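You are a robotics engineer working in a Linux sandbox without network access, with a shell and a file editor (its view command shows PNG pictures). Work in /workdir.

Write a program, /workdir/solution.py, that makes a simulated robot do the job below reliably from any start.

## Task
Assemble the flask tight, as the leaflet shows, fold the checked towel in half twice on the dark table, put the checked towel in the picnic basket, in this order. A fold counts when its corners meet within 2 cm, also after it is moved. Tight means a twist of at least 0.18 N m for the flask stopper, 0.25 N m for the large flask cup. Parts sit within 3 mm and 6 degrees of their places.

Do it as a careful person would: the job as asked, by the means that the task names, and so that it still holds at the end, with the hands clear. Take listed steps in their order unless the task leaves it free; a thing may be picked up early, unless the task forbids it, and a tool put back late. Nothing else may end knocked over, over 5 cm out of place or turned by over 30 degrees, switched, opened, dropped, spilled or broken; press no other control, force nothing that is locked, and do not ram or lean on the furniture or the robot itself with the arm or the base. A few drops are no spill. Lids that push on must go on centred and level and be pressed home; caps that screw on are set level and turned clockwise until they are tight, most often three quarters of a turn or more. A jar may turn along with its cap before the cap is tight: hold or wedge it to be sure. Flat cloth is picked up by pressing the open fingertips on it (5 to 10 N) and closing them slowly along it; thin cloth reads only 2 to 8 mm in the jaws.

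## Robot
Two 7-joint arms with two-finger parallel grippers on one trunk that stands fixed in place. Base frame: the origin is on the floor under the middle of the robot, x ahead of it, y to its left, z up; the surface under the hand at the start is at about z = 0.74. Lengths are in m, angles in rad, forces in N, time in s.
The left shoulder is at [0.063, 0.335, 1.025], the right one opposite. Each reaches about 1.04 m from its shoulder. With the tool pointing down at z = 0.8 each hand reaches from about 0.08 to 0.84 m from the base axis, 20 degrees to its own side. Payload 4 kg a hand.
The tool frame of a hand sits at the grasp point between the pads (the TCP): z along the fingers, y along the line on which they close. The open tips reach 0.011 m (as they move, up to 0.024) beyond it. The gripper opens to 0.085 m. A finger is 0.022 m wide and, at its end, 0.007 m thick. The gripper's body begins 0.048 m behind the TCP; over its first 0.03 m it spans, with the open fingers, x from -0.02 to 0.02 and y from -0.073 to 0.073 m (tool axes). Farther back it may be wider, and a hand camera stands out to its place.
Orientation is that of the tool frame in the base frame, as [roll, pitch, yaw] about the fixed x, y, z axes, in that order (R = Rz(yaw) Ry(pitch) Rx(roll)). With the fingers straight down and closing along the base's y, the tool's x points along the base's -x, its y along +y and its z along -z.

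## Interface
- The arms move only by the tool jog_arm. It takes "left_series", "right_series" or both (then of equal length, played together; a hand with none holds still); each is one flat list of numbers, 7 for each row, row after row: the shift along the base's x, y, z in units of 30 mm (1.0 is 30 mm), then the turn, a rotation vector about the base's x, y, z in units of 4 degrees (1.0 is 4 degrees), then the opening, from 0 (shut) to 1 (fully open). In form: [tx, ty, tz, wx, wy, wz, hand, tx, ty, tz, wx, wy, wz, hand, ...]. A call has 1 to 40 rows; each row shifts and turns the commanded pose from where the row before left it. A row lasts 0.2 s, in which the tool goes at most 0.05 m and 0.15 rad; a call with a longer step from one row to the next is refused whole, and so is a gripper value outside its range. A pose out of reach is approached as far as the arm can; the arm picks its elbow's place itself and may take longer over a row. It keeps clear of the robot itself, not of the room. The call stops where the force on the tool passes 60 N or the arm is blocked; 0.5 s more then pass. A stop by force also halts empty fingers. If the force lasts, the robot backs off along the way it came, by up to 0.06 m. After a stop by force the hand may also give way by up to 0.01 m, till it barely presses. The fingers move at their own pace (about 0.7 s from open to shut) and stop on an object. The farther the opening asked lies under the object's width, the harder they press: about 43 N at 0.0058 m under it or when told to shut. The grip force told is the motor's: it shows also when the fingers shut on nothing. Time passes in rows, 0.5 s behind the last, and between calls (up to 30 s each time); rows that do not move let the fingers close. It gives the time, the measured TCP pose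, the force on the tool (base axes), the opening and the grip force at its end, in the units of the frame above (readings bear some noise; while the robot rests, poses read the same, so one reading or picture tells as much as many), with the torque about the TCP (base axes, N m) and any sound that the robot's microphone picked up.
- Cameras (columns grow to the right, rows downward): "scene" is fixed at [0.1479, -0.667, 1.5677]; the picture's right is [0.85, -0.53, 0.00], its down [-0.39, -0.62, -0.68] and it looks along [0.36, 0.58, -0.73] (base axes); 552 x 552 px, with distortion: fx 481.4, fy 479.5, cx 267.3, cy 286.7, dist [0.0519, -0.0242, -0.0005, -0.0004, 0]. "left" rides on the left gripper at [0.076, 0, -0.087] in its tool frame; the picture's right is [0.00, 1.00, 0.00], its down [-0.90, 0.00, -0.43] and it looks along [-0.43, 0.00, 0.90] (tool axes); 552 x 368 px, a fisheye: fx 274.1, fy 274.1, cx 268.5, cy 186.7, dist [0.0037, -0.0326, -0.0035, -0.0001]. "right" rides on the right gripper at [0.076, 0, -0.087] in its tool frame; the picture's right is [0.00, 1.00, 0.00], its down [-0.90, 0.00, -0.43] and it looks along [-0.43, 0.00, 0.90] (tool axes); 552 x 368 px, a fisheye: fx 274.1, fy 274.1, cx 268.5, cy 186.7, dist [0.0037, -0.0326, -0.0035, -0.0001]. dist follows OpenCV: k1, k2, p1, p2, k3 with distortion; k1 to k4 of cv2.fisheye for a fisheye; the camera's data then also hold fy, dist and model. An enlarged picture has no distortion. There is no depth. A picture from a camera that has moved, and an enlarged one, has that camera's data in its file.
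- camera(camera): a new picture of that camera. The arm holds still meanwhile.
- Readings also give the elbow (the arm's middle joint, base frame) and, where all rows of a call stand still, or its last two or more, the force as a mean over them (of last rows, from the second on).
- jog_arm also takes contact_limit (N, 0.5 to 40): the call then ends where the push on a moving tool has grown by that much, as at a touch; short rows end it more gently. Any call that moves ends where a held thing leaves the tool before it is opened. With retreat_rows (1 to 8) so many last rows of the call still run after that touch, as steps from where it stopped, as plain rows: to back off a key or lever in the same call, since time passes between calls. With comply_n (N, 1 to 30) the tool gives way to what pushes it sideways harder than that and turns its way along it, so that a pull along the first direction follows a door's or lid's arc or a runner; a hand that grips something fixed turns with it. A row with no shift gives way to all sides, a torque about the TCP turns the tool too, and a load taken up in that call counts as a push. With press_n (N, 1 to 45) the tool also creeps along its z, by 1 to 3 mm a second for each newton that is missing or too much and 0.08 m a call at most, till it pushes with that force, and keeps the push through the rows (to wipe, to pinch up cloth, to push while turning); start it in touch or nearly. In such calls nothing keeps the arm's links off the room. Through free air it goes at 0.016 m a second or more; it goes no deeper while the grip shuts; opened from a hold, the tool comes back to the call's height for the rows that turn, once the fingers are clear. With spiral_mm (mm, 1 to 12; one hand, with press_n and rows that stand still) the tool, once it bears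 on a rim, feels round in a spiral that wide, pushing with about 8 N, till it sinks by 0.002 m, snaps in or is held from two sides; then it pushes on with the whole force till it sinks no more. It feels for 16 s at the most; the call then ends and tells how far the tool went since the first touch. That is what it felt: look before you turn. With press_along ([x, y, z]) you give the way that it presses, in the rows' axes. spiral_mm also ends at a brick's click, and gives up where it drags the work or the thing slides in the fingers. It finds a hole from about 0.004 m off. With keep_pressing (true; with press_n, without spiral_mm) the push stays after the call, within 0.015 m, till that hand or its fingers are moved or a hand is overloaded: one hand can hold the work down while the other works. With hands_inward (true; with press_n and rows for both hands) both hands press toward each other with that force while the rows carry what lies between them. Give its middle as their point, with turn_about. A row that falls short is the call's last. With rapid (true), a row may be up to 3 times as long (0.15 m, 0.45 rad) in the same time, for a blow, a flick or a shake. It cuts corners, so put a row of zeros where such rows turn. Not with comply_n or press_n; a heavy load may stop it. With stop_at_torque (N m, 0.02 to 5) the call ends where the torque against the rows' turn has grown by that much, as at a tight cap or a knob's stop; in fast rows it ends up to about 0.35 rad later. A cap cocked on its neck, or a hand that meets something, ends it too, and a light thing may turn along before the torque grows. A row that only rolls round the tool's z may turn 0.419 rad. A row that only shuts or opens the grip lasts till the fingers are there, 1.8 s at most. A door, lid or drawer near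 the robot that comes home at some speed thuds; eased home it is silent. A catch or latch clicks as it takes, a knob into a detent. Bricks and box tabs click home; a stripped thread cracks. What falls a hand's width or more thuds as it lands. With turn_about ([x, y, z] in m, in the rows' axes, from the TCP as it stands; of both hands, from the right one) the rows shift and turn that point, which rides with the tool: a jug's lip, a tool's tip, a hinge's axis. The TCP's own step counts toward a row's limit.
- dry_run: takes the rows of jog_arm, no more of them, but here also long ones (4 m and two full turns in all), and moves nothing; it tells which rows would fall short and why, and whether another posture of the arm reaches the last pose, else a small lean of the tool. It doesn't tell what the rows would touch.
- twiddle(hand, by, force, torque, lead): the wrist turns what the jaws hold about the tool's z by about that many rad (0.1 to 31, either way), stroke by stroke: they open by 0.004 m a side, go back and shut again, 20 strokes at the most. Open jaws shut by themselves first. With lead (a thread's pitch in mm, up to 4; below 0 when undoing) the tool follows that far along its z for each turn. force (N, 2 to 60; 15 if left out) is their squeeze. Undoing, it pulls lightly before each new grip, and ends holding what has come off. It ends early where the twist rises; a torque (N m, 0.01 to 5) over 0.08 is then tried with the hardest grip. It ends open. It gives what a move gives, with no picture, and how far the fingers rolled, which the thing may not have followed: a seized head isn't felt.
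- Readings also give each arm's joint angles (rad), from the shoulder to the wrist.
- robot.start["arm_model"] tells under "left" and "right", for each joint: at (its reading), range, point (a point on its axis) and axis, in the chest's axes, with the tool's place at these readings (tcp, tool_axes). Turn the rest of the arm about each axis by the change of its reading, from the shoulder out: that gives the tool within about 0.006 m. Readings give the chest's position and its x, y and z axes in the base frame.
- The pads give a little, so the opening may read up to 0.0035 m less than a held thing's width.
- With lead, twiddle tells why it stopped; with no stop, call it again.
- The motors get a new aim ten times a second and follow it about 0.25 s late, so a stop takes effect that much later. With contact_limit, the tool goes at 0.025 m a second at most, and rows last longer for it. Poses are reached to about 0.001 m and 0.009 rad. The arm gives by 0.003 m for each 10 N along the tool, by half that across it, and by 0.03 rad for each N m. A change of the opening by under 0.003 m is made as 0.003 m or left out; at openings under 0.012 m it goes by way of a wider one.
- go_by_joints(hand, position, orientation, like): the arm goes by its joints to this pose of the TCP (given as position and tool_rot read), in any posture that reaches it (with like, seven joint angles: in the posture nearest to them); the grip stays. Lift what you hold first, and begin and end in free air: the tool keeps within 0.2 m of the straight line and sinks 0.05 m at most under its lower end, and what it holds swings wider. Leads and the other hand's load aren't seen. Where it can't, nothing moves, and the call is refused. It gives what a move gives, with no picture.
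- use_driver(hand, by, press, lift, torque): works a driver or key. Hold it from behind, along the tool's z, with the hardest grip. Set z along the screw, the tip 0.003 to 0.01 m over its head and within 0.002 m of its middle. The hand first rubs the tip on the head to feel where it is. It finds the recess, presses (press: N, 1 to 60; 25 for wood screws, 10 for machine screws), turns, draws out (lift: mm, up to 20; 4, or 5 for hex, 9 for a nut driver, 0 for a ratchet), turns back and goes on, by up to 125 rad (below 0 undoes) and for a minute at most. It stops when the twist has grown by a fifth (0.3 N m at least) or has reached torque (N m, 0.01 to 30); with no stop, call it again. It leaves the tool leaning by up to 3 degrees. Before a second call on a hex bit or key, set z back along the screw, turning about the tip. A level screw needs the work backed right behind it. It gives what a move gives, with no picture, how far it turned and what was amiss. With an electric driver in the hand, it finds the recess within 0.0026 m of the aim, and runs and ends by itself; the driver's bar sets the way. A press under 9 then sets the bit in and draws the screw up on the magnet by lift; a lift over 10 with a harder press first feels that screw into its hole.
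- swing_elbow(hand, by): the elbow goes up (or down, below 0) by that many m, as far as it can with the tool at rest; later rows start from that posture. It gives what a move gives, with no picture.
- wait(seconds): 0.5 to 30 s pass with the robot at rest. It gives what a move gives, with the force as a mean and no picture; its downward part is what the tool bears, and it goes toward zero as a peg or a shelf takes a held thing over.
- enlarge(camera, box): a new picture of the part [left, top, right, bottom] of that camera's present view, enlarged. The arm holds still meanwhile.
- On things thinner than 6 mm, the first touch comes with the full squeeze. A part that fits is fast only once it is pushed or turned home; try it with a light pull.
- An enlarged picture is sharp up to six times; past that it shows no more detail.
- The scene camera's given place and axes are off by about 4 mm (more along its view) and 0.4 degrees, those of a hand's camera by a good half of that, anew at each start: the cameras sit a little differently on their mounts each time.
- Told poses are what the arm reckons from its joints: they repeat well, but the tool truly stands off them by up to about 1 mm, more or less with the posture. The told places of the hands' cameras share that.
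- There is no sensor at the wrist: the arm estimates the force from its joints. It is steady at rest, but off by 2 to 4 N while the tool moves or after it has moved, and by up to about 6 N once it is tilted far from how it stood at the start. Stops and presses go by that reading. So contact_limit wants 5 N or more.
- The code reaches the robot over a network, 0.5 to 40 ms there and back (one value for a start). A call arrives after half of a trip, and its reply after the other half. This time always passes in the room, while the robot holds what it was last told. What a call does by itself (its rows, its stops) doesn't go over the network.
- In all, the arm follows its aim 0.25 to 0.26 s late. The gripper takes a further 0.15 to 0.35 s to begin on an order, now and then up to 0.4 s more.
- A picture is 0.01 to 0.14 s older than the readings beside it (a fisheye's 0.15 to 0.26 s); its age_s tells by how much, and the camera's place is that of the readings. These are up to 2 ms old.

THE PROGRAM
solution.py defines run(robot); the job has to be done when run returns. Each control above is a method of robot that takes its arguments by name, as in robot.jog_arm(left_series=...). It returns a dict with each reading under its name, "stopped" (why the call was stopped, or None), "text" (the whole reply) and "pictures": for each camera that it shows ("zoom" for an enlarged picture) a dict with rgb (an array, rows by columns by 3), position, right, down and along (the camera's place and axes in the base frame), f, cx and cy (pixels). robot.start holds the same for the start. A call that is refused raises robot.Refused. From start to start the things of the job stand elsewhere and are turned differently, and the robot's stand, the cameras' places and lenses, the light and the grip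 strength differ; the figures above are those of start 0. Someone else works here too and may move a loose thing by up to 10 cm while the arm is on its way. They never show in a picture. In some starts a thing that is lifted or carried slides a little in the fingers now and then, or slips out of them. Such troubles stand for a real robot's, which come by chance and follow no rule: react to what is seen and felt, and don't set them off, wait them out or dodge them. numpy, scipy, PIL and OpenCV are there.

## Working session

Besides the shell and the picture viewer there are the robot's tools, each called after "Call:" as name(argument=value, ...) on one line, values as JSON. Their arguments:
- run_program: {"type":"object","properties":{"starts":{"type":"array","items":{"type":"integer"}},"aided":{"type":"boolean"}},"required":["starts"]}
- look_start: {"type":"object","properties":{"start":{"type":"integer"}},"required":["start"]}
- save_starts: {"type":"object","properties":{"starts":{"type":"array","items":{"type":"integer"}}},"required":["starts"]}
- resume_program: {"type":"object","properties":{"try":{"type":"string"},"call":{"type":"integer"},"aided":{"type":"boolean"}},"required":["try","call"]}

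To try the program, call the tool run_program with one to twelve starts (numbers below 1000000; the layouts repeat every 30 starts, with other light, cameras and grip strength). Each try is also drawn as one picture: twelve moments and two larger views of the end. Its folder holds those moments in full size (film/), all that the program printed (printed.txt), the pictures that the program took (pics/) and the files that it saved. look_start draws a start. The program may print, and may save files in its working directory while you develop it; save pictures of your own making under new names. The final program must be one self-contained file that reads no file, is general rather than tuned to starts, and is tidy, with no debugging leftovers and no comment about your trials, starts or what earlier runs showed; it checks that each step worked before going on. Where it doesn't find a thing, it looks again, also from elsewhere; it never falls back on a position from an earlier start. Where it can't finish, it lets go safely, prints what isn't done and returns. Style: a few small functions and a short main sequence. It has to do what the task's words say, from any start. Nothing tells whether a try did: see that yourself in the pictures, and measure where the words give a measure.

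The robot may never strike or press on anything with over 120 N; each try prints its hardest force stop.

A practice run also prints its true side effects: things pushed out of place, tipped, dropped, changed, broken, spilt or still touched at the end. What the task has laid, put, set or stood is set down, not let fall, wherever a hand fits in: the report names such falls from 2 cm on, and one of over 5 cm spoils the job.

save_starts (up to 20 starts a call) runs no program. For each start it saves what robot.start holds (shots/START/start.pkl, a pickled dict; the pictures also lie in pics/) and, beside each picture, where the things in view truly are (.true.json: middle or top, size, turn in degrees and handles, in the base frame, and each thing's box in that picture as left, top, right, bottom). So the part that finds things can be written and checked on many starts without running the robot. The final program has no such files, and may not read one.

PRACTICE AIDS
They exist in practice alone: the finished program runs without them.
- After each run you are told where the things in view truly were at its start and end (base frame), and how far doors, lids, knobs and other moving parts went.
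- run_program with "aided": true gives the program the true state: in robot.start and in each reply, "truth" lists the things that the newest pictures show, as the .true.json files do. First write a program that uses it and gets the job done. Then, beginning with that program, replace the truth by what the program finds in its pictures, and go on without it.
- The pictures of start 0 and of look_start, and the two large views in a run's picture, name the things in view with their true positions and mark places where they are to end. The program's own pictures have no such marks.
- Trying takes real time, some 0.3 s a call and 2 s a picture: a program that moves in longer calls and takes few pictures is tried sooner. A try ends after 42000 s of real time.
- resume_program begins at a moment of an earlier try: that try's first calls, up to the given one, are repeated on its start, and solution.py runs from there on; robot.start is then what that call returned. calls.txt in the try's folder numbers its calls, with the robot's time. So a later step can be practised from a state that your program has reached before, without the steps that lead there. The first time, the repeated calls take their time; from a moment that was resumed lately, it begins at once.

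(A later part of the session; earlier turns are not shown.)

```bash
cd /workdir; cat src/f_towel.py src/g_main.py; cat dev/x36.py; cat dev/r36.py
```

```text
# ---------------------------------------------------------------- spreading, folding and packing the towel

PATIENCE = 6000                             # seconds after which the towel is given up


def check_time(arms):
    if arms[0].clock > PATIENCE:
        raise Failure("the towel kept coming out askew")


def spans(outline):
    """The towel's width at three distances from its near edge, and its depth at three places."""
    ahead, left, centre = outline.ahead, outline.left, outline.centre
    hem = outline.edge(centre, -ahead)
    return (np.array([outline.chord(hem + depth * ahead, left) for depth in (0.04, 0.13, 0.21)]),
            np.array([outline.chord(centre + out * outline.size[1] * left, ahead) for out in (-0.42, 0, 0.42)]))


def lies_open(outline):
    """Whether the towel shows its whole length and breadth, but for a far hem that may be turned back."""
    widths, depths = spans(outline)
    log("    widths", np.round(widths, 3), "depths", np.round(depths, 3))
    return np.all(np.abs(widths - LONG) < 0.012) and np.all((depths > 0.255) & (depths < SHORT + 0.012))


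def long_middle(outline):
    """The left and the right end of the open towel's long middle line, or False if its checks don't bear that out."""
    hem = np.array([outline.edge(outline.centre + out * outline.left, -outline.ahead) for out in (0.17, 0, -0.17)])
    line = outline.middle_line(hem + (SHORT / 2 - 0.002) * outline.ahead, outline.ahead)
    return line is not None and [outline.edge(end, unit(end - other)) for end, other in (line[::2], line[::-2])]


def corners_clean(arms, table, outline, end, slack):
    """Whether neither of the near (-1) or the far (1) corners is turned in."""
    return all(Corner(arm, table, outline, end, -arm.winding).miss < slack for arm in arms)


def turned_over(outline):
    """By how much the towel is too narrow if it lies as it would with a short hem turned over, else 0."""
    widths, depths = spans(outline)
    missing = LONG - widths.min()
    return missing * (0.012 < missing < 0.085 and np.ptp(widths) < 0.05 and np.median(depths) > 0.24)


def hem_poses(arms, table, outline, first, second):
    """Poses in which the hands pinch the towel at two vertices, the left one's first; None if they can't.
    Jaws that close across a hem crease it, so they close along whatever may be a short hem if they can,
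    and they keep off the very corners of a long one.
    A folded towel is pinched farther in, which takes its top layer only."""
    axis, inward = ABREAST + wrap(bearing(second - first) - ABREAST), outline.inward(first, second)
    inboard = (second - first) * 0.085 * (length(second - first) > 0.42)
    places = [outline.inside(vertex + 0.006 * inward, 0.035 if outline.folded else 0.015)
              for vertex in (first + inboard, second - inboard)]
    across, along = (axis, axis + np.pi), (axis + np.pi / 2,) * 2
    for yaws, pitch in ((across if length(second - first) > SHORT + 0.035 else along, 0), (across, 0.35)):
        poses = {arm: stance(arm, table, at(xy, 0), yaw, pitch) for arm, xy, yaw in zip(arms, places, yaws)}
        if (all(pose is not None and length(pose[1][1:]) < 0.55 for pose in poses.values())
                and length(places[1] - places[0]) > 0.18 and arms_gap(poses) > 0.185):
            return poses
    return None


def best_poses(arms, table, outline, luck):
    """Poses for both hands at the ends of a long hem, or what comes nearest to that; None if there are none."""
    def merit(first, second):
        aslant = abs(wrap(bearing(second - first) - ABREAST))
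        return outline.hem_likeness(first, second) - 2 * (first[0] + second[0]) - 0.1 * aslant + luck()

    pairs = [(first, second) for first in outline.vertices for second in outline.vertices
             if length(first - second) > 0.2 and first[1] - second[1] > -0.2 * length(first - second)]
    pairs.sort(key=lambda pair: -merit(*pair))
    return next(filter(None, (hem_poses(arms, table, outline, *pair) for pair in pairs[:12])), None)


def end_poses(arms, table, outline, side):
    """Poses for both hands at the ends of the left (1) or the right (-1) short hem, or None."""
    corners = [outline.corner(end, side)[0] for end in (side, -side)]
    return hem_poses(arms, table, outline, *corners) or hem_poses(arms, table, outline, *corners[::-1])


def pinch_near(arms, table, outline, tip):
    """Pinch the towel near this place with the nearer hand."""
    xy = outline.inside(tip, 0.035 if outline.folded else 0.02)
    arm, other = sorted(arms, key=lambda arm: length(xy - arm.shoulder[:2]))
    rest(other, table)
    poses = {arm: stance(arm, table, at(xy, 0), bearing(xy - arm.shoulder[:2]))}
    mark([xy])
    approach(poses)
    pinch(poses)


def spread_once(arms, table, zone, outline, luck, by_end):
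    """Lay the towel out anew with both hands or, if it is too small a heap for that, pinch it with one."""
    poses = by_end and end_poses(arms, table, outline, by_end) or best_poses(arms, table, outline, luck)
    if poses is None:
        return pinch_near(arms, table, outline, max(outline.vertices, key=lambda tip: outline.corner_likeness(tip) + luck()))
    mark([pose[0] for pose in poses.values() if pose])
    approach(poses)
    pinch(poses)
    carrier = Carrier(arms, table)
    by_far_hem = heading(carrier.axis + np.pi / 2) @ (outline.centre - carrier.middle) < 0
    carrier.stretch(zone)
    if carrier.span > SHORT:
        carrier.lay(zone.y, SHORT, zone.far - 0.035)
    else:
        carrier.lay_sideways(zone, np.pi / 2 if by_far_hem and np.ptp(carrier.yaws) < 1 else -np.pi / 2)
    release(arms)


def shed(arms, table, zone):
    """If a hand still holds the towel, lay it out with that hand; end with both hands open."""
    keeper = holding(arms)[-1:]
    release([arm for arm in arms if arm not in keeper and arm.width == 0], BITE)
    for arm in keeper:
        trail(arm, arms[arms[0] is arm], table, zone)


def finger_pose(tip, attitude, width, side):
    """The pose that puts the left (1) or the right (-1) fingertip at this point."""
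    return tip - tool_axes(attitude) @ [0, side * width / 2, tip_reach(width)], np.array(attitude, float)


def stroke(arm, table, anchor, outward):
    """Press down and work the jaws so that one finger stays at the anchor and the other wipes outward."""
    attitude = [wrap(bearing(outward) + arm.winding * np.pi / 2), 0, 0]
    widths = [0.013] * 5 + [*np.linspace(0.013, JAWS, 13)] + [JAWS] * 2
    poses = [finger_pose(at(anchor, 0.01), attitude, width, -arm.winding) for width in widths]
    if not all(arm.reaches(*pose, 0.003) for pose in poses) or hand_room(table, poses, JAWS) < 0:
        log("    no stroke")
        return
    if length(arm.aim - poses[0][0]) > 0.15:
        approach({arm: poses[0]})
    arm.width = widths[0]
    follow({arm: [(poses[0][0] + height * UP, poses[0][1]) for height in (0.04, 0.015, 0)]}, pause=2)
    arm.call("jog_arm", **{f"{arm.side}_series": arm.rows(poses, widths)}, press_n=6, press_along=[0, 0, -1])
    arm.width = widths[-1]
    arm.resync()
    st([arm], "stroked")
    lift([arm], 0.04)


def smooth(arms, table, outline):
    """Stroke both ends of the towel outward, to open a hem that is turned over."""
    for arm, outward in zip(arms, (outline.left, -outline.left)):
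        hem = outline.edge(outline.centre + 0.13 * outward, -outline.ahead)
        for inner in (hem + depth * outline.ahead for depth in (0.19, 0.11, 0.025)):
            stroke(arm, table, outline.edge(inner, outward) - (LONG - outline.chord(inner, outward) + 0.028) * outward, outward)


def dress_corners(arms, table, outline):
    """Stroke the near corners outward if they are turned in."""
    for arm in arms:
        if not arm.lens_error.any():
            calibrate_on_checks(arm, table, outline.centre - 0.13 * arm.winding * outline.left)
        corner = Corner(arm, table, outline, -1, -arm.winding)
        outward = -unit(corner.inward.sum(0))
        if corner.miss > 0.006:
            stroke(arm, table, corner.tip - 0.06 * outward, outward)


def spread_out(arms, table, zone, dice):
    """Lay the towel out again and again till it lies flat; returns the ends of its long middle line then."""
    dressed = smoothed = False
    for done in range(25):
        check_time(arms)
        outline, slack = see_towel(arms, table, zone), min(0.0003 * done, 0.004)
        try:
            line, missing = lies_open(outline) and long_middle(outline), turned_over(outline)
            if line and dressed and corners_clean(arms, table, outline, -1, 0.0065 + slack):
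                return line
            if line and not dressed and corners_clean(arms, table, outline, 1, 0.0095 + slack):
                dressed = True
                dress_corners(arms, table, outline)
            elif 0 < missing < 0.03 and not smoothed:
                dressed, smoothed = False, True
                smooth(arms, table, outline)
            else:
                dressed, smoothed, by_end = False, False, dice.choice((1, -1)) if missing else 0
                spread_once(arms, table, zone, outline, lambda: 0.03 * min(done, 12) * dice.normal(), by_end)
        except Mishap as mishap:
            print(f"{mishap}; trying again")
            log("MISHAP", mishap)
        shed(arms, table, zone)
    raise Mishap("the towel would not lie flat")


def fold_lengthwise(arms, table, zone, line):
    """Pinch both ends of the long middle line, so that the halves hang together, and lay them down."""
    inward = unit(line[1] - line[0])
    poses = {arm: stance(arm, table, at(end + 0.014 * way, 0), bearing(way))
             for arm, end, way in zip(arms, line, (inward, -inward))}
    flat(arms, line)
    approach(poses)
    pinch(poses, 0.041)
    carrier = Carrier(arms, table)
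    carrier.carry([(carrier.middle, SHORT / 2 + 0.01, carrier.axis)])
    carrier.lay(zone.y, SHORT / 2, np.clip(0.56, table.front + 0.2, zone.far - 0.06), 0.012, 0.4)
    release(arms)


def short_middle(outline):
    """The near and the far end of the strip's short middle line."""
    guess = np.mean([outline.edge(outline.centre + 0.04 * outline.ahead, way) for way in (outline.left, -outline.left)], 0)
    line = outline.middle_line(guess[None], outline.left)
    if line is None:
        raise Mishap("the strip's checks are out of step with its ends")
    return [outline.edge(line[0], way) for way in (-outline.ahead, outline.ahead)]


def open_side(zone):
    """On which side, left (1) or right (-1), the second fold leaves the towel's corners; that is the near hand's."""
    return -1 if zone.y > -0.03 else 1


def fold_across(arms, table, zone, outline):
    """Raise the strip's short middle line from its far end, clamp the sloping ridge near the hems, and lift it level."""
    def on_ridge(arm, rise, slope, short=0.0, back=0.0):
        along, depth, pitch = holds[arm]
        attitude = np.array([bearing(ahead), pitch + slope, 0])
        crest = at(hems - back * ahead, rise) + along * np.append(np.cos(slope) * ahead, np.sin(slope))
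        return crest + (depth - short - tip_reach(0)) * tool_axes(attitude)[:, 2], attitude

    (far, near), (hems, fold), ahead = arms[::-open_side(zone)], short_middle(outline), outline.ahead
    holds = {far: (length(fold - hems) - V["inset"], 0.02, -0.37), near: (0.04, 0.018, 0.15)}
    start = fold - V["inset"] * ahead - 0.001 * far.winding * outline.left
    poses = {far: stance(far, table, at(start, 0), bearing(ahead), -0.22), near: on_ridge(near, 0, 0.55, 0.07, 0.03)}
    strip(arms, outline, hems)
    approach(poses)
    pinch({far: poses[far]}, 0.046)
    follow({far: [on_ridge(far, 0.002, slope) for slope in (0.3, 0.42, 0.55)]}, step=0.015)
    squeeze(far)
    near.width = 0.06
    follow({far: [on_ridge(far, 0.03, 0.5)], near: [on_ridge(near, 0.01, 0.55, 0.07, 0.03)]}, step=0.015, pause=1)
    follow({far: [on_ridge(far, 0.002, 0.75)], near: [on_ridge(near, 0.002, 0.75, 0.07, 0.02)]}, step=0.015)
    follow({near: [on_ridge(near, 0.002, 0.75, short) for short in (0.055, 0)]}, step=0.02, pause=1)
    peek(near, "astride %d" % V["k"], r=0.07)
    near.grip(0)
    squeeze(near)
    st(arms, "clamped"); rel(arms, "d:clamped")
    if near.opening > 0.007:
        release(arms, 0.04)
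        raise Mishap("the ridge of the second fold came out double")
    back = max(hems[0] - 0.4, 0)
    stations = (0.015, 0.55), (0.035, 0.35), (0.1, 0.12, 0, max(back - 0.03, 0)), (LONG / 2 + 0.025, 0.12, 0, back)
    follow({arm: [on_ridge(arm, *station) for station in stations] for arm in arms}, step=0.02)
    carrier, square = Carrier(arms, table), ABREAST + 0.2 * far.winding
    carrier.keep_pitches()
    carrier.carry([(carrier.middle, LONG / 2 + 0.01, axis) for axis in (carrier.axis, square)], step=0.025, pause=2)
    rel(arms, "turned")
    carrier.lay(np.clip(0.05, zone.y, zone.y + 0.1), LONG / 2, table.front + 0.225, 0.006, 0.45, square)
    rel(arms, "F2 laid")
    release(arms)


def fits(outline, size, slack):
    """Whether the towel is a rectangle of this depth and width, with nothing sticking out by more than the slack."""
    excess = outline.size - size
    log("    fits", excess, outline.area / np.prod(size), "skew", bearing(outline.ahead))
    return np.all((excess > -0.012) & (excess < slack)) and outline.area > 0.94 * np.prod(size)


def folded_well(arm, table, outline, end, side, floor):
    """Whether the corners meet in the given corner of the outline; as time goes by, less margin is asked for."""
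    limit = 0.0195 + 0.003 * arm.clock / PATIENCE
    return fits(outline, (LONG / 2, SHORT / 2), 0.018) and corner_gap(arm, table, outline, end, side, floor) < limit


def fold_twice(arms, table, zone, dice):
    """Spread the towel out and fold it in half both ways; returns its outline then."""
    fold_lengthwise(arms, table, zone, spread_out(arms, table, zone, dice))
    outline = see_towel(arms, table, zone); gaps(arms[0])
    if not fits(outline, (SHORT / 2, LONG), (0.011, 0.022)):
        raise Mishap("the first fold came out askew")
    fold_across(arms, table, zone, outline)
    outline = see_towel(arms, table, zone); gaps(arms[0])
    rest(arms[0], table)
    if not folded_well(arms[1], table, outline, -1, open_side(zone), 0.001):
        pinch_near(arms, table, outline, outline.corner(-1, open_side(zone))[0])
        raise Mishap("the corners of the second fold don't meet")
    return outline


def drift(before, after, wood, xy, most):
    """How far the checks round this place have moved toward the robot between two pictures from one place."""
    points = Grid(xy - [most + 0.03, 0.038], xy + [0.03, 0.038], 0.001).level(0.006)
    first, second = (tones(sample(view, points), wood)[..., 1] for view in (before, after))
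    _, match, _, (column, row) = cv2.minMaxLoc(cv2.matchTemplate(second, first[-55:-5, 8:-8], cv2.TM_CCOEFF_NORMED))
    log("    drift", match, row - len(first) + 55, column - 8)
    if match < 0.5:
        raise Mishap("the towel went out of sight")
    return 0.001 * np.array([row - len(first) + 55, column - 8])


def push_out(arms, table, outline, overhang):
    """Push the folded towel by its fold till its hems overhang the table's edge; returns the middle of the hems."""
    def behind(xy, height):
        return at(xy, height) - tip_reach(JAWS) * tool_axes(leaning)[:, 2], leaning

    pusher, watcher = arms
    rest(watcher, table)
    hems, fold = (outline.edge(outline.centre, way * outline.ahead) for way in (-1, 1))
    leaning, looking = np.array([bearing(outline.ahead), 0.5, 0]), np.array([0, 0.3, 0])
    watcher.go(draw_in(watcher, lens_over(at((table.front + 0.12, hems[1] - 0.26), 0), looking, 0.36), looking), looking)
    if not follow({pusher: [behind(fold + out * outline.ahead, height)
                            for out, height in ((0.022, 0.08), (0.022, 0.02), (0.022, 0.007), (0.008, 0.007))]}, pause=2):
        raise Mishap("the hand did not get behind the towel")
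    before = watcher.picture()
    for _ in range(10):
        step = min(0.8 * (hems[0] - table.front + overhang), 0.028)
        if step < 0.002:
            follow({pusher: [(pusher.aim + shift, leaning) for shift in ([0.015, 0, 0.003], [0.015, 0, 0.12])]})
            return hems
        pusher.go(pusher.aim - [step, 0, 0], step=0.008, pause=3)
        after = watcher.picture()
        hems, before = hems + drift(before, after, wood_colour(after), hems + [0.062, -0.025], step), after
        rel(arms, "pushed %.0f" % (1000 * (hems[0] - table.front)))
    raise Mishap("the towel did not slide")


def clamp_hems(arm, table, y, roll, dip):
    """Get one finger under the overhanging hems, raise them and shut the jaws on all layers."""
    def lower_tip(out, height, width=JAWS):
        return finger_pose(at((table.front - out, y), height), attitude, width, -1)

    for lean in (0, 0.15, 0.3, 0.45):
        attitude = np.array([np.pi / 2, -lean, -roll])
        way = [lower_tip(*place) for place in ((0.045, 0.1), (0.042, 0), (0.034, -0.9 * dip), (0.006, -dip),
                                               (0.006, -0.7 * dip), (0.01, -0.3 * dip), (0.008, 0.003))]
        if all(arm.reaches(*pose, 0.005) for pose in way):
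            break
    travel(arm, table, *way[0])
    if not follow({arm: way[1:]}, step=0.011):
        raise Mishap("the finger did not get under the towel")
    peek(arm, "under", at((table.front, y), 0), 0.06)
    widths = [*np.arange(0.075, 0, -0.01), 0, 0]
    poses = [lower_tip(0.008, 0.004, max(width, 0.004)) for width in widths]
    arm.call("jog_arm", **{f"{arm.side}_series": arm.rows(poses, widths)})
    arm.aim = poses[-1][0]
    arm.grip(0)
    squeeze(arm)
    st([arm], "clamped"); peek(arm, "clamped", r=0.06)
    if not 0.0036 < arm.opening < 0.007:
        release([arm], 0.04)
        raise Mishap("the jaws did not get the towel's four layers")


def lay_in_basket(arm, table, aside):
    """Lift the clamped towel, draw it over the basket's near rim and along its floor.
    Held so far to the left of its middle, it hangs askew; drawing it that way sets it straight."""
    def along_basket(stations):
        centre, angle = table.basket
        left = aside * heading(angle + np.pi / 2)
        return [stance(arm, table, at(centre + along * heading(angle) + np.interp(along, (-0.13, 0.072), (0, 0.85)) * left, height),
                       angle - np.pi / 2, lean, 0.15) for along, height in stations]

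    def carry(route, **options):
        if not follow({arm: route}, **options) or not holding([arm], 0.003):
            raise Mishap("the towel did not follow the hand")

    tips, (yaw, lean, roll) = tips_of(arm)[:2], arm.attitude
    carry([stance(arm, table, at(tips + [back, 0], height), yaw, lean, share * roll)
           for back, height, share in ((0.005, 0.04, 0.9), (0.05, 0.14, 0.4), (0.11, 0.22, 0), (0.11, 0.28, 0))], pause=2)
    rel([arm], "lifted")
    carry(along_basket([(-0.185, 0.28)]), pause=3)
    table.set_basket(find_basket([arm.picture()]) or table.basket)
    carry(along_basket([(-0.185, 0.28), (-0.185, 0.22)]), pause=2)
    carry(along_basket([(-0.13, 0.19), (-0.03, 0.12), (0.03, 0.06), (0.072, 0.022)]), step=0.02)
    rel([arm], "in basket")
    release([arm], 0.03)


def see_basket(arms, table):
    """The towel's outline as seen from above the basket and the share of it that lies inside, or (None, 0)."""
    def around_basket():
        x, y = table.basket[0]
        return Zone(x - 0.16, x + 0.185, y, WICKER)

    rest(arms[0], table)
    views = look_down(arms[1:], around_basket())
    table.set_basket(find_basket(views) or table.basket)
    try:
        outline = Outline(views, table, around_basket())
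    except Mishap:
        return None, 0
    record(arms, views, table, around_basket(), outline)
    return outline, table.in_basket(outline.grid.xy[outline.mask]).mean()


def pack(arms, table, zone, outline):
    """Take the folded towel by all its layers and lay it in the basket; the robot's stand may leave little room for that."""
    left, right = arms
    overhang, roll, dip = (0.029, 0.7, 0.036) if table.front > STAND + 0.09 else (0.026, 0.55, 0.02)
    hems = push_out(arms, table, outline, overhang)
    rest(left, table)
    clamp_hems(right, table, hems[1] + V["off"] * open_side(zone), roll, dip)
    lay_in_basket(right, table, -V["off"] * open_side(zone))
    outline, inside = see_basket(arms, table)
    log("    inside", inside); gaps(left)
    if inside < 0.98 or not folded_well(right, table, outline, 1, -open_side(zone), 0.006):
        raise Mishap("the towel does not lie well folded in the basket")


def fetch(arms, table, zone):
    """Bring the towel back to the zone if it is still held or lies in the basket."""
    shed(arms, table, zone)
    outline, inside = see_basket(arms, table)
    if inside > 0.15:
        pinch_near(arms, table, outline, outline.corner(1, -open_side(zone))[0])
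        shed(arms, table, zone)


# ---------------------------------------------------------------- the job

def towel_zone(table, basket):
    """The stretch between the basket and the things on the left; the towel is struck from the clutter."""
    x, y = np.moveaxis(table.grid.xy, -1, 0)
    table.set_clutter(table.clutter & (y > basket[0][1] + 0.6))
    left = y[table.clutter & ~table.tall & (x < table.front + 0.33)].min(initial=9)
    middle = max(basket[0][1] + 0.385, min(0, left - 0.3))
    table.set_basket(basket)
    leaflet = x[table.tall & (np.abs(y - middle) < 0.3)].min(initial=9)
    return Zone(table.front, min(table.front + 0.355, leaflet - 0.004), middle)


def park_flask(arms, table, zone):
    """Stand the flask well away from the zone, unless it is there already, and give it a wide berth from now on."""
    def distance(xy):
        return np.hypot(np.maximum(xy[..., 0] - zone.far, 0), np.maximum(xy[..., 1] - zone.y - 0.25, 0)).clip(0, 0.22)

    flask = table.things[FLASK.name]
    if flask.tilt != 0 or distance(flask.xy) < 0.22:
        spots = table.spots(FLASK.name, flask.xy, 0)
        spots = spots[spots[:, 1] > zone.y]
        move(arms, table, FLASK.name, spots[np.argsort(-distance(spots), kind="stable")])
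    table.things[FLASK.name] = Thing(table.things[FLASK.name].xy, FLASK._replace(radius=0.05, height=0.23))


def make_room(arms, flask):
    """Survey the table anew and clear a zone on it for the towel; returns (table, zone)."""
    for _ in range(3):
        views = survey(arms)
        table, basket = Table(views), find_basket(views)
        pickle.dump(views, open("survey2.pkl", "wb"))
        if basket:
            table.parts[FLASK.name], table.things[FLASK.name] = flask.part, flask
            table.wipe(flask.xy, FLASK.radius)
            zone = towel_zone(table, basket)
            log("zone", zone, table.front, table.back, basket, "true", true_table(V["layout"])[1], LAYOUTS[V["layout"]]["table"], LAYOUTS[V["layout"]]["basket"])
            rest_both(arms, table)
            persist(arms, table, park_flask, zone)
            log("parked", table.things[FLASK.name].xy, arms[0].readings["clock"])
            rest_both(arms, table)
            return table, zone
    raise Failure("the basket is nowhere to be seen")


def fold_and_pack(arms, table, zone):
    """Fold the towel and lay it in the basket, beginning anew whenever a check fails."""
    dice = np.random.default_rng(0)
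    for attempt in itertools.count():
        check_time(arms)
        new_attempt(arms, attempt)
        try:
            if attempt:
                fetch(arms, table, zone)
            pack(arms, table, zone, fold_twice(arms, table, zone, dice))
            return rest_both(arms, table)
        except Mishap as mishap:
            print(f"{mishap}; beginning the towel anew")
            log("REDO", mishap)


def hands_off(arms):
    """Lower what a hand still holds till it touches something, let go, and draw the hand back."""
    for arm in arms:
        arm.resync()
        if arm.width == 0:
            arm.go(at(arm.aim, min(arm.aim[2] - TABLE, 0.03)), contact_limit=6)
        arm.grip(JAWS)
        arm.go(arm.aim - 0.1 * arm.axes[:, 2])


def run(robot):
    readings = dict(robot.start)
    arms = Arm(robot, "left", readings), Arm(robot, "right", readings)
    to_do = "assemble the flask, fold the towel, put it in the basket"
    begin(arms)
    try:
        get_ready(arms)
        flask = assemble(arms)
        to_do = "fold the towel, put it in the basket"
        fold_and_pack(arms, *make_room(arms, flask))
    except Failure as failure:
        log("FAILED", failure); show(arms[0], "end"); show(arms[1], "end")
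        with suppress(Mishap):
            hands_off(arms)
        print(f"Not done: {to_do} ({failure}).")
V['off']=0.03; V['inset']=0.011
CAP=7800
def check_time(arms):
    if _t.time()-T0>CAP: raise Failure('time')
def new_attempt(arms,k):
    V['k']=k; V['kind']=(V['layout']//2+k)%2; V['inset']=(0.011,0.014)[V['kind']]; log('ATTEMPT',k,'kind',V['kind'],'t',arms[0].clock,'real',round(_t.time()-T0))
def slim(v): return {k:x for k,x in v.items()}
def keep_corner(arm,c):
    V['nc']=n=V.get('nc',0)+1; t=corners(arm); z=None
    if t is not None: d=length(t[:,:2]-c.tip); z=np.round(1000*(t[d<0.04,2]-TABLE)),np.round(1000*d[d<0.04])
    log('    corner',n,arm.side[0],'miss %.1f'%(1000*c.miss),'true z, off',z)
    pickle.dump((c.views,c.rough,c.inward,t,V['k']),open('corner%d.pkl'%n,'wb'))
def keep_top(arm,view,centre,sides,lines):
    log('    flap %.3f'%np.percentile(lines,99.5)); pickle.dump((view,centre,sides,corners(arm)),open('top%d.pkl'%V['nc'],'wb')); keep(view,'top %d'%V['k'],corners(arm))
def flat(arms,line):
    c=scene(arms[0],'FLAT'); near=c[np.argsort(c[:,0])[:2],:2]; near=near[np.argsort(-near[:,1])]
    log('   F1 aim',[round(1000*(length(e-n)-SHORT/2),1) for e,n in zip(line,near)])
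def strip(arms,o,hems):
    c=scene(arms[0],'STRIP'); log('   F2 aim off',round(1000*(c[:,:2].mean(0)-hems)@o.left,1))
_pack=pack
def pack(arms,*a):
    _pack(arms,*a); log('SUCCESS',arms[0].clock,round(_t.time()-T0))
    if _t.time()-T0<CAP-2000: raise Mishap('done')
def safe(f):
    def g(*a,**k):
        try: return f(*a,**k)
        except Failure: raise
        except Exception:
            import traceback; log('DEVERR',traceback.format_exc()[-600:])
    return g
for _n in 'keep_corner keep_top flat strip record mark peek gaps rel'.split(): globals()[_n]=safe(globals()[_n])

def run(robot):
    arms,s,table,zone=resumed(robot); V['k']=0; table.front=0.322; zone=zone._replace(near=0.322)
    for a in arms: a.lens_error=np.zeros(3)
    try:
        o=see_towel(arms,table,zone); rest(arms[0],table); _pack(arms,table,zone,o); log('SUCCESS')
    except Mishap as m: log('REDO',m)
```

```bash
cd /workdir; sed -n 55,175p src/e_cloth.py; grep -n "def calibrate" -A32 src/d_flask.py
```

```text
        match = cv2.matchTemplate(views[-1], views[0][40:-40, 40:-40], cv2.TM_CCOEFF_NORMED)
        return grid.places(np.array(cv2.minMaxLoc(match)[3]))[0]

    grid, views = Grid(xy - 0.03, xy + 0.03, 0.0003), []
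    calibrate(arm, table, at(xy, 0.002), sight)


def local_mean(values, cells, blur):
    """Around each cell of a grid, the mean of the values in the chosen cells."""
    return ndimage.gaussian_filter(values * cells, blur) / (ndimage.gaussian_filter(1.0 * cells, blur) + 1e-9)


def cream_cells(rgb, wood):
    """Which cells of a level view look like the towel's cream squares."""
    light, red, blue = np.moveaxis(tones(rgb, wood), -1, 0)
    paler = ndimage.gaussian_filter(red, 7) - ndimage.gaussian_filter(red, 1)
    return (red < -0.15) & ((paler > 0.04) | (rgb[..., 1] > 250)) & (red + blue < 0.03) & (light > -1.1)


def checked_cells(cream, seen):
    """The largest patch of cells that lie between cream squares in most of the views that show them."""
    checked = [morph(morph(squares, cv2.MORPH_OPEN, 1), cv2.MORPH_CLOSE, 11) for squares in cream & seen]
    pieces = blobs(morph(np.sum(checked & seen, 0) > 0.55 * seen.sum(0), cv2.MORPH_OPEN, 2))
    if not pieces or pieces[0].sum() < 1000:
        raise Mishap("the towel is not to be seen")
    return ndimage.binary_fill_holes(pieces[0])


def towel_cells(light, red, blue, cream, on_table, mix, reach):
    """The checked cells and all up to the rim round them, in a mix of tones that evens out checks and glare."""
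    wicker = morph(np.ma.median(red + blue, 0).filled(0) < -0.25, cv2.MORPH_OPEN, 5)
    foreign = morph(wicker, cv2.MORPH_DILATE, 2) | light.mask.all(0)
    core = checked_cells(cream & morph(on_table, cv2.MORPH_ERODE, 2) & ~foreign, ~light.mask)
    outside = foreign | ~morph(core, cv2.MORPH_DILATE, 18)
    mixed = cv2.GaussianBlur(np.ma.median(mix[0] * light + mix[1] * red + mix[2] * blue, 0).filled(-1), (0, 0), 0.7)
    ground = local_mean(mixed, on_table & ~foreign & ~morph(core, cv2.MORPH_DILATE, 11), 12)
    cloth = local_mean(mixed, core, 12)
    bright = mixed > np.max([ground + 0.2, (ground + cloth) / 2, cloth - 0.25], 0)
    inside = largest(morph(core | bright & ~outside, cv2.MORPH_ERODE, 1))
    image = cv2.merge([np.uint8(np.clip(100 + 120 * mixed, 0, 255))] * 3)
    cells = cv2.watershed(image, np.int32(np.where(inside, 2, outside | ~morph(inside, cv2.MORPH_DILATE, reach)))) == 2
    return ndimage.binary_fill_holes(largest(morph(morph(cells, cv2.MORPH_CLOSE, 2), cv2.MORPH_OPEN, 1)))


class Outline:
    """The towel as seen from above: the cells that it covers, and which way its checks run."""

    def __init__(self, views, table, zone):
        self.grid = grid = Grid((zone.near - 0.04, zone.y - 0.62), (zone.near + 0.46, zone.y + 0.45), 0.002)
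        points = grid.level(0.003)
        x = grid.xy[..., 0]
        seen = np.array([in_view(view, points) for view in views]) & (x > zone.near - 0.02) & (x < zone.far)
        levels = [(cv2.blur(sample(view, points), (2, 2)), wood_colour(view)) for view in views]
        light, red, blue = (np.ma.array(tone, mask=~seen) for tone in np.moveaxis([tones(*level) for level in levels], -1, 0))
        cream = np.array([cream_cells(*level) for level in levels])
        self.mask = towel_cells(light, red, blue, cream, x > zone.near + 0.008, *zone.ground)
        self.handy = (x > zone.near + 0.03) & (x < zone.far - 0.04) & (table.grid.lookup(table.to_clutter, grid.xy) > 0.035)
        self.area = self.mask.sum() * grid.pitch ** 2
        self.depth = (ndimage.distance_transform_edt(self.mask) - ndimage.distance_transform_edt(~self.mask)) * grid.pitch
        redness = red.mean(0).filled(0)
        self.checks = (redness - redness[self.mask].mean()) * (self.depth > 0.004)
        waves = {angle: np.exp(2j * np.pi / CHECK * grid.xy @ heading(angle)) for angle in np.arange(12) * np.pi / 12}
        self.grain = sum(np.exp(4j * angle) * np.abs(ndimage.gaussian_filter(self.checks * wave, 10)) ** 2
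                         for angle, wave in waves.items())
        self.clear = 0.3 * np.percentile(np.abs(self.grain[self.mask]), 90)
        cells = cv2.findNonZero(self.mask.astype(np.uint8))
        self.vertices = grid.places(cv2.approxPolyDP(cv2.convexHull(cells), 4, True))
        box = grid.places(cv2.boxPoints(cv2.minAreaRect(cells)))
        self.centre = box.mean(0)
        self.ahead = unit(max(box - np.roll(box, 1, 0), key=lambda side: side[0] / length(side)))
        self.left = heading(bearing(self.ahead) + np.pi / 2)
        self.size = np.ptp(box @ np.transpose([self.ahead, self.left]), axis=0)
        self.folded = 0.88 * self.size.prod() < self.area < 0.56 * LONG * SHORT

    def edge(self, start, direction):
        """Where a ray from this place leaves the towel."""
        across = np.multiply.outer(np.linspace(-0.02, 0.02, 11), heading(bearing(direction) + np.pi / 2))
        rays = start + across[:, None] + np.multiply.outer(np.arange(0.0005, 0.3, 0.001), direction)
        return start + direction * 0.001 * np.median((self.grid.lookup(self.depth, rays) > 0).sum(1))

    def chord(self, through, direction):
        """How wide the towel is along this line."""
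        return length(self.edge(through, direction) - self.edge(through, -direction))

    def inside(self, xy, inset):
        """The place nearest to this one that lies so far inside the towel, and where a hand can pinch it."""
        places = self.grid.xy[(self.depth >= min(inset, self.depth.max())) & self.handy]
        if not len(places):
            return self.inside(xy, inset - 0.01) if inset > 0.01 else xy
        return places[np.argmin(length(places - xy))]

    def middle_line(self, guesses, across):
        """These places, shifted onto the towel's middle line by the stripe beside it; None if they are too far off."""
        offsets = self.grid.xy[self.mask] - guesses[:, None]
        waves = np.exp(2j * np.pi / CHECK * offsets @ across - (length(offsets) / 0.04) ** 2) @ self.checks[self.mask]
        shifts = np.angle(waves) / (2 * np.pi) * CHECK
        shifts -= np.copysign(STRIPE, np.median(shifts))
        log("    stripe", np.round(1000 * shifts, 1))
        return guesses + np.outer(shifts, across) if np.abs(shifts).max() < 0.9 * STRIPE else None

    def along_checks(self, places, angle):
        """From 1 where clear checks run at this angle, over 0 where they are blurred, to -1 where they cross it."""
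        grain = self.grid.lookup(self.grain, places)
        return np.mean(np.cos(np.angle(grain) - 4 * angle) * np.minimum(np.abs(grain) / self.clear, 1))

    def corner_likeness(self, vertex):
        """How much a vertex looks like one of the towel's own corners, from 0 to 1."""
        offsets = self.grid.xy[self.mask] - vertex
        offsets = offsets[(length(offsets) < 0.07) & (length(offsets) > 0.025)]
        spread = len(offsets) * self.grid.pitch ** 2 / (0.07 ** 2 - 0.025 ** 2) * 2
        inward = bearing(offsets.sum(0))
        squareness = 1 - abs(spread - 1.62) / 0.7
        return max(squareness, 0) * max(self.along_checks(vertex + 0.05 * heading(inward), inward + np.pi / 4), 0)

    def hem_likeness(self, first, second):
        """How much the line between two vertices looks like a long hem, by its length, course, checks and ends."""
        span, angle, line = length(second - first), bearing(second - first), np.linspace(first, second, 13)[2:-2]
        astray = np.mean(np.abs(self.grid.lookup(self.depth, line)))
        beside = line + 0.025 * self.inward(first, second)
        hem = max(self.along_checks(beside, angle), 0) * max(1 - astray / 0.025, 0)
        ends = [self.corner_likeness(vertex) for vertex in (first, second)]
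303:def calibrate(arm, table, point, sight):
304-    """Find a camera's sideways error by looking down on a point from three sides; sight() tells where it seems to be."""
305-    equations, sightings = [], []
306-    for turn in (-1.4, 0, 1.4):
307-        attitude = np.array([bearing(point - arm.shoulder) + turn, 0, 0])
308-        travel(arm, table, lens_over(point, attitude), attitude, pause=3)
309-        sightings.append(sight())
310-        equations.append(np.hstack([np.eye(2), arm.axes[:2, :2]]))
311-    solution, residue = np.linalg.lstsq(np.vstack(equations), np.hstack(sightings), rcond=None)[:2]
312-    log("calibrate", arm.side, solution, np.sqrt(residue))
313-    if residue[0] > 0.0015 ** 2:
314-        raise Mishap("the camera's sightings disagree")
315-    arm.lens_error += np.append(solution[2:], 0)
316-
317-
318:def calibrate_on_flask(arms, table):
319-    def sight():
320-        seen = measure(arms[0], flask)
321-        if not seen:
322-            raise Mishap("the flask went out of sight")
323-        return seen.xy
324-
325-    flask = find(*arms, table, FLASK.name)
326-    calibrate(arms[0], table, at(flask.xy, FLASK.height), sight)
327-
328-
329-def set_up(arms, table, apart):
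330-    """Stand the flask where both arms can work on it, unless it is there and so far from the loose parts."""
331-    xy = table.things[FLASK.name].xy
332-    if table.things[FLASK.name].tilt != 0 or not workable(arms, table, xy) or table.apart(xy, [FLASK.name]) < apart:
333-        move(arms, table, FLASK.name, work_spots(arms, table))
334-
335-
336-def in_hand(arm):
337-    """The edges on the load's top as the hand camera sees them, on a grid that is fixed in the hand."""
338-    part, hang = arm.load
339-    arm.go(pause=1)
340-    top = arm.position + arm.axes[:, 2] * (hang - part.height)
341-    cells = Grid([-part.rim - 0.008] * 2, [part.rim + 0.008] * 2, 0.0003).xy
342-    view = np.sqrt(sample(arm.close_up(top, part.rim + 0.012), top + cells @ arm.axes[:, :2].T))
343-    edges = np.sqrt(length(np.concatenate(np.gradient(cv2.GaussianBlur(view, (0, 0), 1.5), axis=(0, 1)), -1)))
344-    return edges, length(cells)
345-
346-
347-def slip(part, before, after):
348-    """How far the load's top has shifted between two sights of it in the hand."""
349-    (first, radius), (second, _), inner = before, after, (slice(20, -20),) * 2
350-    rims = np.min([np.abs(radius - rim) for rim in rims_of(part)], 0) < 0.005
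```

```bash
cd /workdir; cat dev/dbg.py dev/cloth.py; cat /tmp/c4.py; ls runs | tail -30
```

```text
import json, time
np.set_printoptions(precision=4, suppress=True, linewidth=200)
def log(*a):
    with open('log.txt','a') as f: print(*[round(float(v),4) if isinstance(v,(float,np.floating)) else v for v in a],file=f)
def show(a,tag):
    L=a.readings; h=a.side
    log(f'  {tag} {h[0]} t',L['clock'],np.round(a.position,4),np.round(a.attitude,2),'F',L[h+'_ft_force'],'T',L[h+'_ft_torque'],'op',L[h+'_opening'],L[h+'_finger_force'])
    for l in L['text'].split('\n'):
        if not l.startswith(('clock','left_','right_','chest','left joints','right joints')): log('      >',l[:200])
def tru(a,n):
    for t in a.readings.get('truth',[]):
        if t['name']==n: return {k:v for k,v in t.items() if k not in('name','size','box','corners')}
_call=Arm.call
def _logged(self,control,**k):
    r=_call(self,control,**k)
    if control in('jog_arm','go_by_joints') and (r['stopped'] or 'out of reach' in r['text']) and 'contact_limit' not in k:
        log('   !!',r['clock'],[l[:130] for l in r['text'].split('\n') if not l.startswith(('clock','left_','right_','chest','left joints','right joints'))][-1:],*([[r[h+k] for k in('_elbow','_position','_joint angles')] for h in('left','right')] if 'blocked' in r['text'] else []))
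    return r
Arm.call=_logged

import time as _t, pickle
T0=_t.time()
def tw(a,tag=''):
    t=tru(a,'checked towel')
    if t is None: log(tag,'no truth'); return None
    c=np.array(t['own_corners']); log(tag,'t',a.readings['clock'],'real',round(_t.time()-T0),str(np.round((c-[0,0,TABLE])*1000).astype(int).tolist()).replace(' ',''),'open',t['lies_open'],{k:v for k,v in t.items() if k not in('centre','own_corners','lies_open','top_z')} or ''); return c
def scene(a,tag=''):
    a.call('camera',camera='scene'); return tw(a,tag)
def arms_of(robot):
    R=dict(robot.start); return Arm(robot,'left',R),Arm(robot,'right',R)
def which(a):
    a.call('camera',camera='scene'); b=tru(a,'picnic basket')['top']
    return min(LAYOUTS,key=lambda s:length(np.array(LAYOUTS[s]['basket'][:2])-b[:2]))
def true_table(s):
    Y=LAYOUTS[s]; cx,cy=Y['table']; t=Table.__new__(Table); t.grid=g=Grid((0.1,-1.1),(1.05,0.95),0.005); x,y=np.moveaxis(g.xy,-1,0)
    t.front,t.back=cx-0.26,cx+0.25; t.top=(abs(x-cx)<0.26)&(abs(y-cy)<1); t.parts={p.name:p for p in (FLASK,*PARTS)}
    t.tall=(x>Y['leaf'][0]-0.0725)&(abs(y-Y['leaf'][1])<0.21)|(x>cx+0.08)&(y>cy+0.2)
    b=Y['basket']; t.clutter=t.tall|(y>cy+0.11)
    t.to_tall,t.to_clutter=t.distances(t.tall),t.distances(t.clutter); t.things={}; t.walls=t.tall&False; t.set_basket((np.array(b[:2]),np.radians(b[2]+90)))
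    depth=Y['leaf'][0]-0.0725-t.front
    zone=Zone(t.front,t.front+min(depth,0.355),float(np.clip(0,b[1]+0.125+0.26,cy+0.11-0.3)))
    return t,zone
def prelude(arms):
    """set the loose parts down along the back of the table, by their true places"""
    s=which(arms[0]); Y=LAYOUTS[s]; cx,cy=Y['table']; table,zone=true_table(s); log('layout',s,Y['table'],zone)
    play({a:a.line([0.42,a.aim[1],1.15]) for a in arms})
    for a in arms: a.swing(*rest_pose(a))
    byname={p.name:p for p in (FLASK,*PARTS)}; gone=set()
    def update():
        for n,p in byname.items():
            t=tru(arms[0],n)
            if t and n not in gone: table.things[n]=Thing(np.array(t['centre'][:2]),p)
    for n,xy in Y['parts'].items(): table.things[n]=Thing(np.array(xy),byname[n])
    arms[0].call('camera',camera='scene'); update()
    global locate
    def locate(arm,table,name):
        arm.picture(); update(); return table.things[name]
    inside=lambda xy:(xy[...,0]<table.front+0.38)&(xy[...,1]<zone.y+0.4)
    for k in range(14):
        todo=[n for n,t in table.things.items() if inside(t.xy)]
        if not todo: break
        n=min(todo,key=lambda n:-table.things[n].xy[1]-0.3*(n==FLASK.name))
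        xy=table.grid.xy[::2,::2].reshape(-1,2); xy=xy[~inside(xy)&(table.grid.lookup(table.to_clutter,xy)>0.03)&(xy[:,0]<table.back-0.03)&(xy[:,0]>table.front+0.03)&(table.apart(xy,[n])>0.068)]
        xy=xy[np.argsort(-xy[:,0]-0.3*xy[:,1])]
        try: move(arms,table,n,xy)
        except Failure as f:
            log('prelude',f)
            for a in arms:
                if a.load: a.go(at([table.front-0.06,a.aim[1]],0.2),(0,0,0)); let_go(a)
            if not isinstance(f,Mishap): table.things.pop(n,None); gone.add(n)
            else: arms[0].picture(); update()
    for a in arms: rest(a,table)
    log('prelude done',arms[0].readings['clock'],round(_t.time()-T0),{n:t.xy for n,t in table.things.items()})
    return s,table,zone
PK=[]
def keep(v,tag,c=None):
    im=np.ascontiguousarray(v['rgb'][...,::-1]); s=300/max(im.shape[:2]); im=cv2.resize(im,None,fx=s,fy=s,interpolation=cv2.INTER_AREA); o=np.zeros((300,300,3),np.uint8); o[:im.shape[0],:im.shape[1]]=im
    if c is not None:
        for k,q in enumerate(project(v,c)*s):
            if np.all(np.abs(q)<1000): cv2.circle(o,(int(q[0]),int(q[1])),4,(255,0,0),1); cv2.putText(o,str(k),(int(q[0])+5,int(q[1])),0,0.45,(255,0,0),1)
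    cv2.putText(o,tag,(3,14),0,0.5,(0,255,0),1); PK.append(o)
    t=PK+[o*0]*(-len(PK)%4); cv2.imwrite('peek.png',np.vstack([np.hstack(t[i:i+4]) for i in range(0,len(t),4)]))
def corners(a):
    t=tru(a,'checked towel'); return None if t is None else np.array(t['own_corners'])
def peek(a,tag,p=None,r=0.045):
    v=a.close_up(tips_of(a) if p is None else p,r); keep(v,tag+' '+a.side[0],corners(a))
def peek_scene(a,tag,p,r=0.3):
    cam=a.call('camera',camera='scene')['pictures']['scene']; c=corners(a); q=project(cam,p); w=r*cam['f']/length(p-cam['position'])
    v=a.call('enlarge',camera='scene',box=[int(x) for x in np.clip([q[0]-w,q[1]-w,q[0]+w,q[1]+w],0,552)])['pictures']['zoom']; keep(v,tag,c)

V={}; N=[0]
def rel(arms,tag): return scene(list(arms)[0],'   '+tag)
def st(arms,tag): log('   ',tag,*[f"{a.side[0]} {1000*a.opening:.1f}/{float(a.read('finger_force')):.0f}" for a in arms])
def draw(views,o,c=None):
    g=o.grid; P=g.level(0.003); im=np.where((g.xy[...,1]>o.centre[1])[...,None],sample(views[0],P),sample(views[-1],P))[...,::-1].astype(np.uint8)
    im[o.mask&~morph(o.mask,cv2.MORPH_ERODE,1)]=(0,255,0); im=im[::-1,::-1].copy(); px=lambda p:tuple(int(v) for v in (np.array(g.shape)-1-(p[:2]-g.low)/g.pitch)[::-1])
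    for p in o.vertices: cv2.circle(im,px(p),2,(0,0,255),-1)
    for k,p in enumerate([] if c is None else c): cv2.circle(im,px(p),3,(255,0,0),1); cv2.putText(im,str(k),(px(p)[0]+5,px(p)[1]),0,0.4,(255,0,0),1)
    m=int(np.clip(px(o.centre)[0],150,im.shape[1]-150)); V['grid']=g,m; return im[20:240,m-150:m+150].copy()
def record(arms,views,table,zone,o):
    c=corners(arms[-1]); tw(arms[-1],'SIGHT %d size %s area %.3f miss %s'%(N[0],np.round(o.size*1000),o.area/LONG/SHORT,[round(1000*o.corner(e,b)[1]) for e in (-1,1) for b in (1,-1)]))
    pickle.dump((views,c,V.get('layout'),tuple(zone)[:3],zone.ground is WICKER),open('sight%d.pkl'%N[0],'wb')); cv2.imwrite('sight%d.png'%N[0],draw(views,o,c)); N[0]+=1
def mark(points):
    f='sight%d.png'%(N[0]-1); im=cv2.imread(f); g,m=V['grid']
    for p in points:
        q=(np.array(g.shape)-1-(p[:2]-g.low)/g.pitch)[::-1]-[m-150,20]; cv2.drawMarker(im,(int(q[0]),int(q[1])),(255,0,255),cv2.MARKER_TILTED_CROSS,8,2)
    cv2.imwrite(f,im)
def resumed(robot):
    arms=arms_of(robot); s=which(arms[0]); table,zone=true_table(s); V['layout']=s; return arms,s,table,zone
def gaps(a):
    c=scene(a,'RESULT'); d=c[:,None]-c; log('   max gap xy %.0f xyz %.0f'%(1000*length(d[...,:2]).max(),1000*length(d).max()),'pairs',[round(1000*length(c[i]-c[j])) for i,j in((0,3),(1,2),(0,1),(3,2))])

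def begin(arms):
    V['layout']=s=which(arms[0]) if 'truth' in arms[0].readings else 0; log('layout',s,LAYOUTS[s]['table'])
def miss(arm,name,xy,first=False):
    if first: return np.round(1000*(xy[:2]-LAYOUTS[V['layout']]['parts'][name])).astype(int)
    t=tru(arm,name); return None if t is None else (np.round(1000*(xy[:2]-t['centre'][:2]),1),t.get('tilt'))
import sys,glob,pickle,cv2,numpy as np
sys.path.insert(0,'/workdir'); import solution as S
def stacks(runs):
    for d in sorted(sum((glob.glob('/workdir/runs/%s_*'%r) for r in runs),[])):
        for f in sorted(glob.glob(d+'/corner*.pkl'),key=lambda f:int(f.split('corner')[-1][:-4])):
            v,rough,inward,t,k=pickle.load(open(f,'rb'))
            if len(v)>=2 and t is not None and S.length(t[:,:2]-rough).max()<0.06: yield '%s.%s.%d%s'%(d[-12:-9],d[-3:],k,'tb'[int(inward[0][0]<0)]),v,rough,inward,t
if __name__=='__main__':
    T=[]
    for tag,v,rough,inward,t in stacks(['088']):
        if np.ptp(t[:,2])<0.0175 or len(T)>=12: continue
        ims=[]
        for w in v:
            im=np.ascontiguousarray(w['rgb'][...,::-1]); s=300/max(im.shape[:2]); im=cv2.resize(im,None,fx=s,fy=s,interpolation=cv2.INTER_AREA); o=np.zeros((300,300,3),np.uint8); o[:im.shape[0],:im.shape[1]]=im
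            q=S.project(w,t[t[:,2].argmax()])*s; cv2.circle(o,(int(q[0]),int(q[1])),3,(255,0,0),1); ims.append(o)
        o=np.hstack(ims); cv2.putText(o,tag+' dz %.0f'%(1000*np.ptp(t[:,2])),(3,14),0,0.5,(0,255,0),1); T.append(o)
    T+=[T[0]*0]*(-len(T)%3); cv2.imwrite('/tmp/m.png',np.vstack([np.hstack(T[i:i+3]) for i in range(0,len(T),3)]))
081_start112
082_start112
083_start120
083_start121
083_start122
083_start125
083_start126
083_start127
083_start129
083_start131
083_start132
083_start135
083_start142
083_start149
084_start131
085_start131
086_start131
087_start131
088_start153
088_start154
088_start158
088_start160
088_start163
088_start164
088_start166
088_start169
088_start171
088_start174
088_start177
088_start179
```

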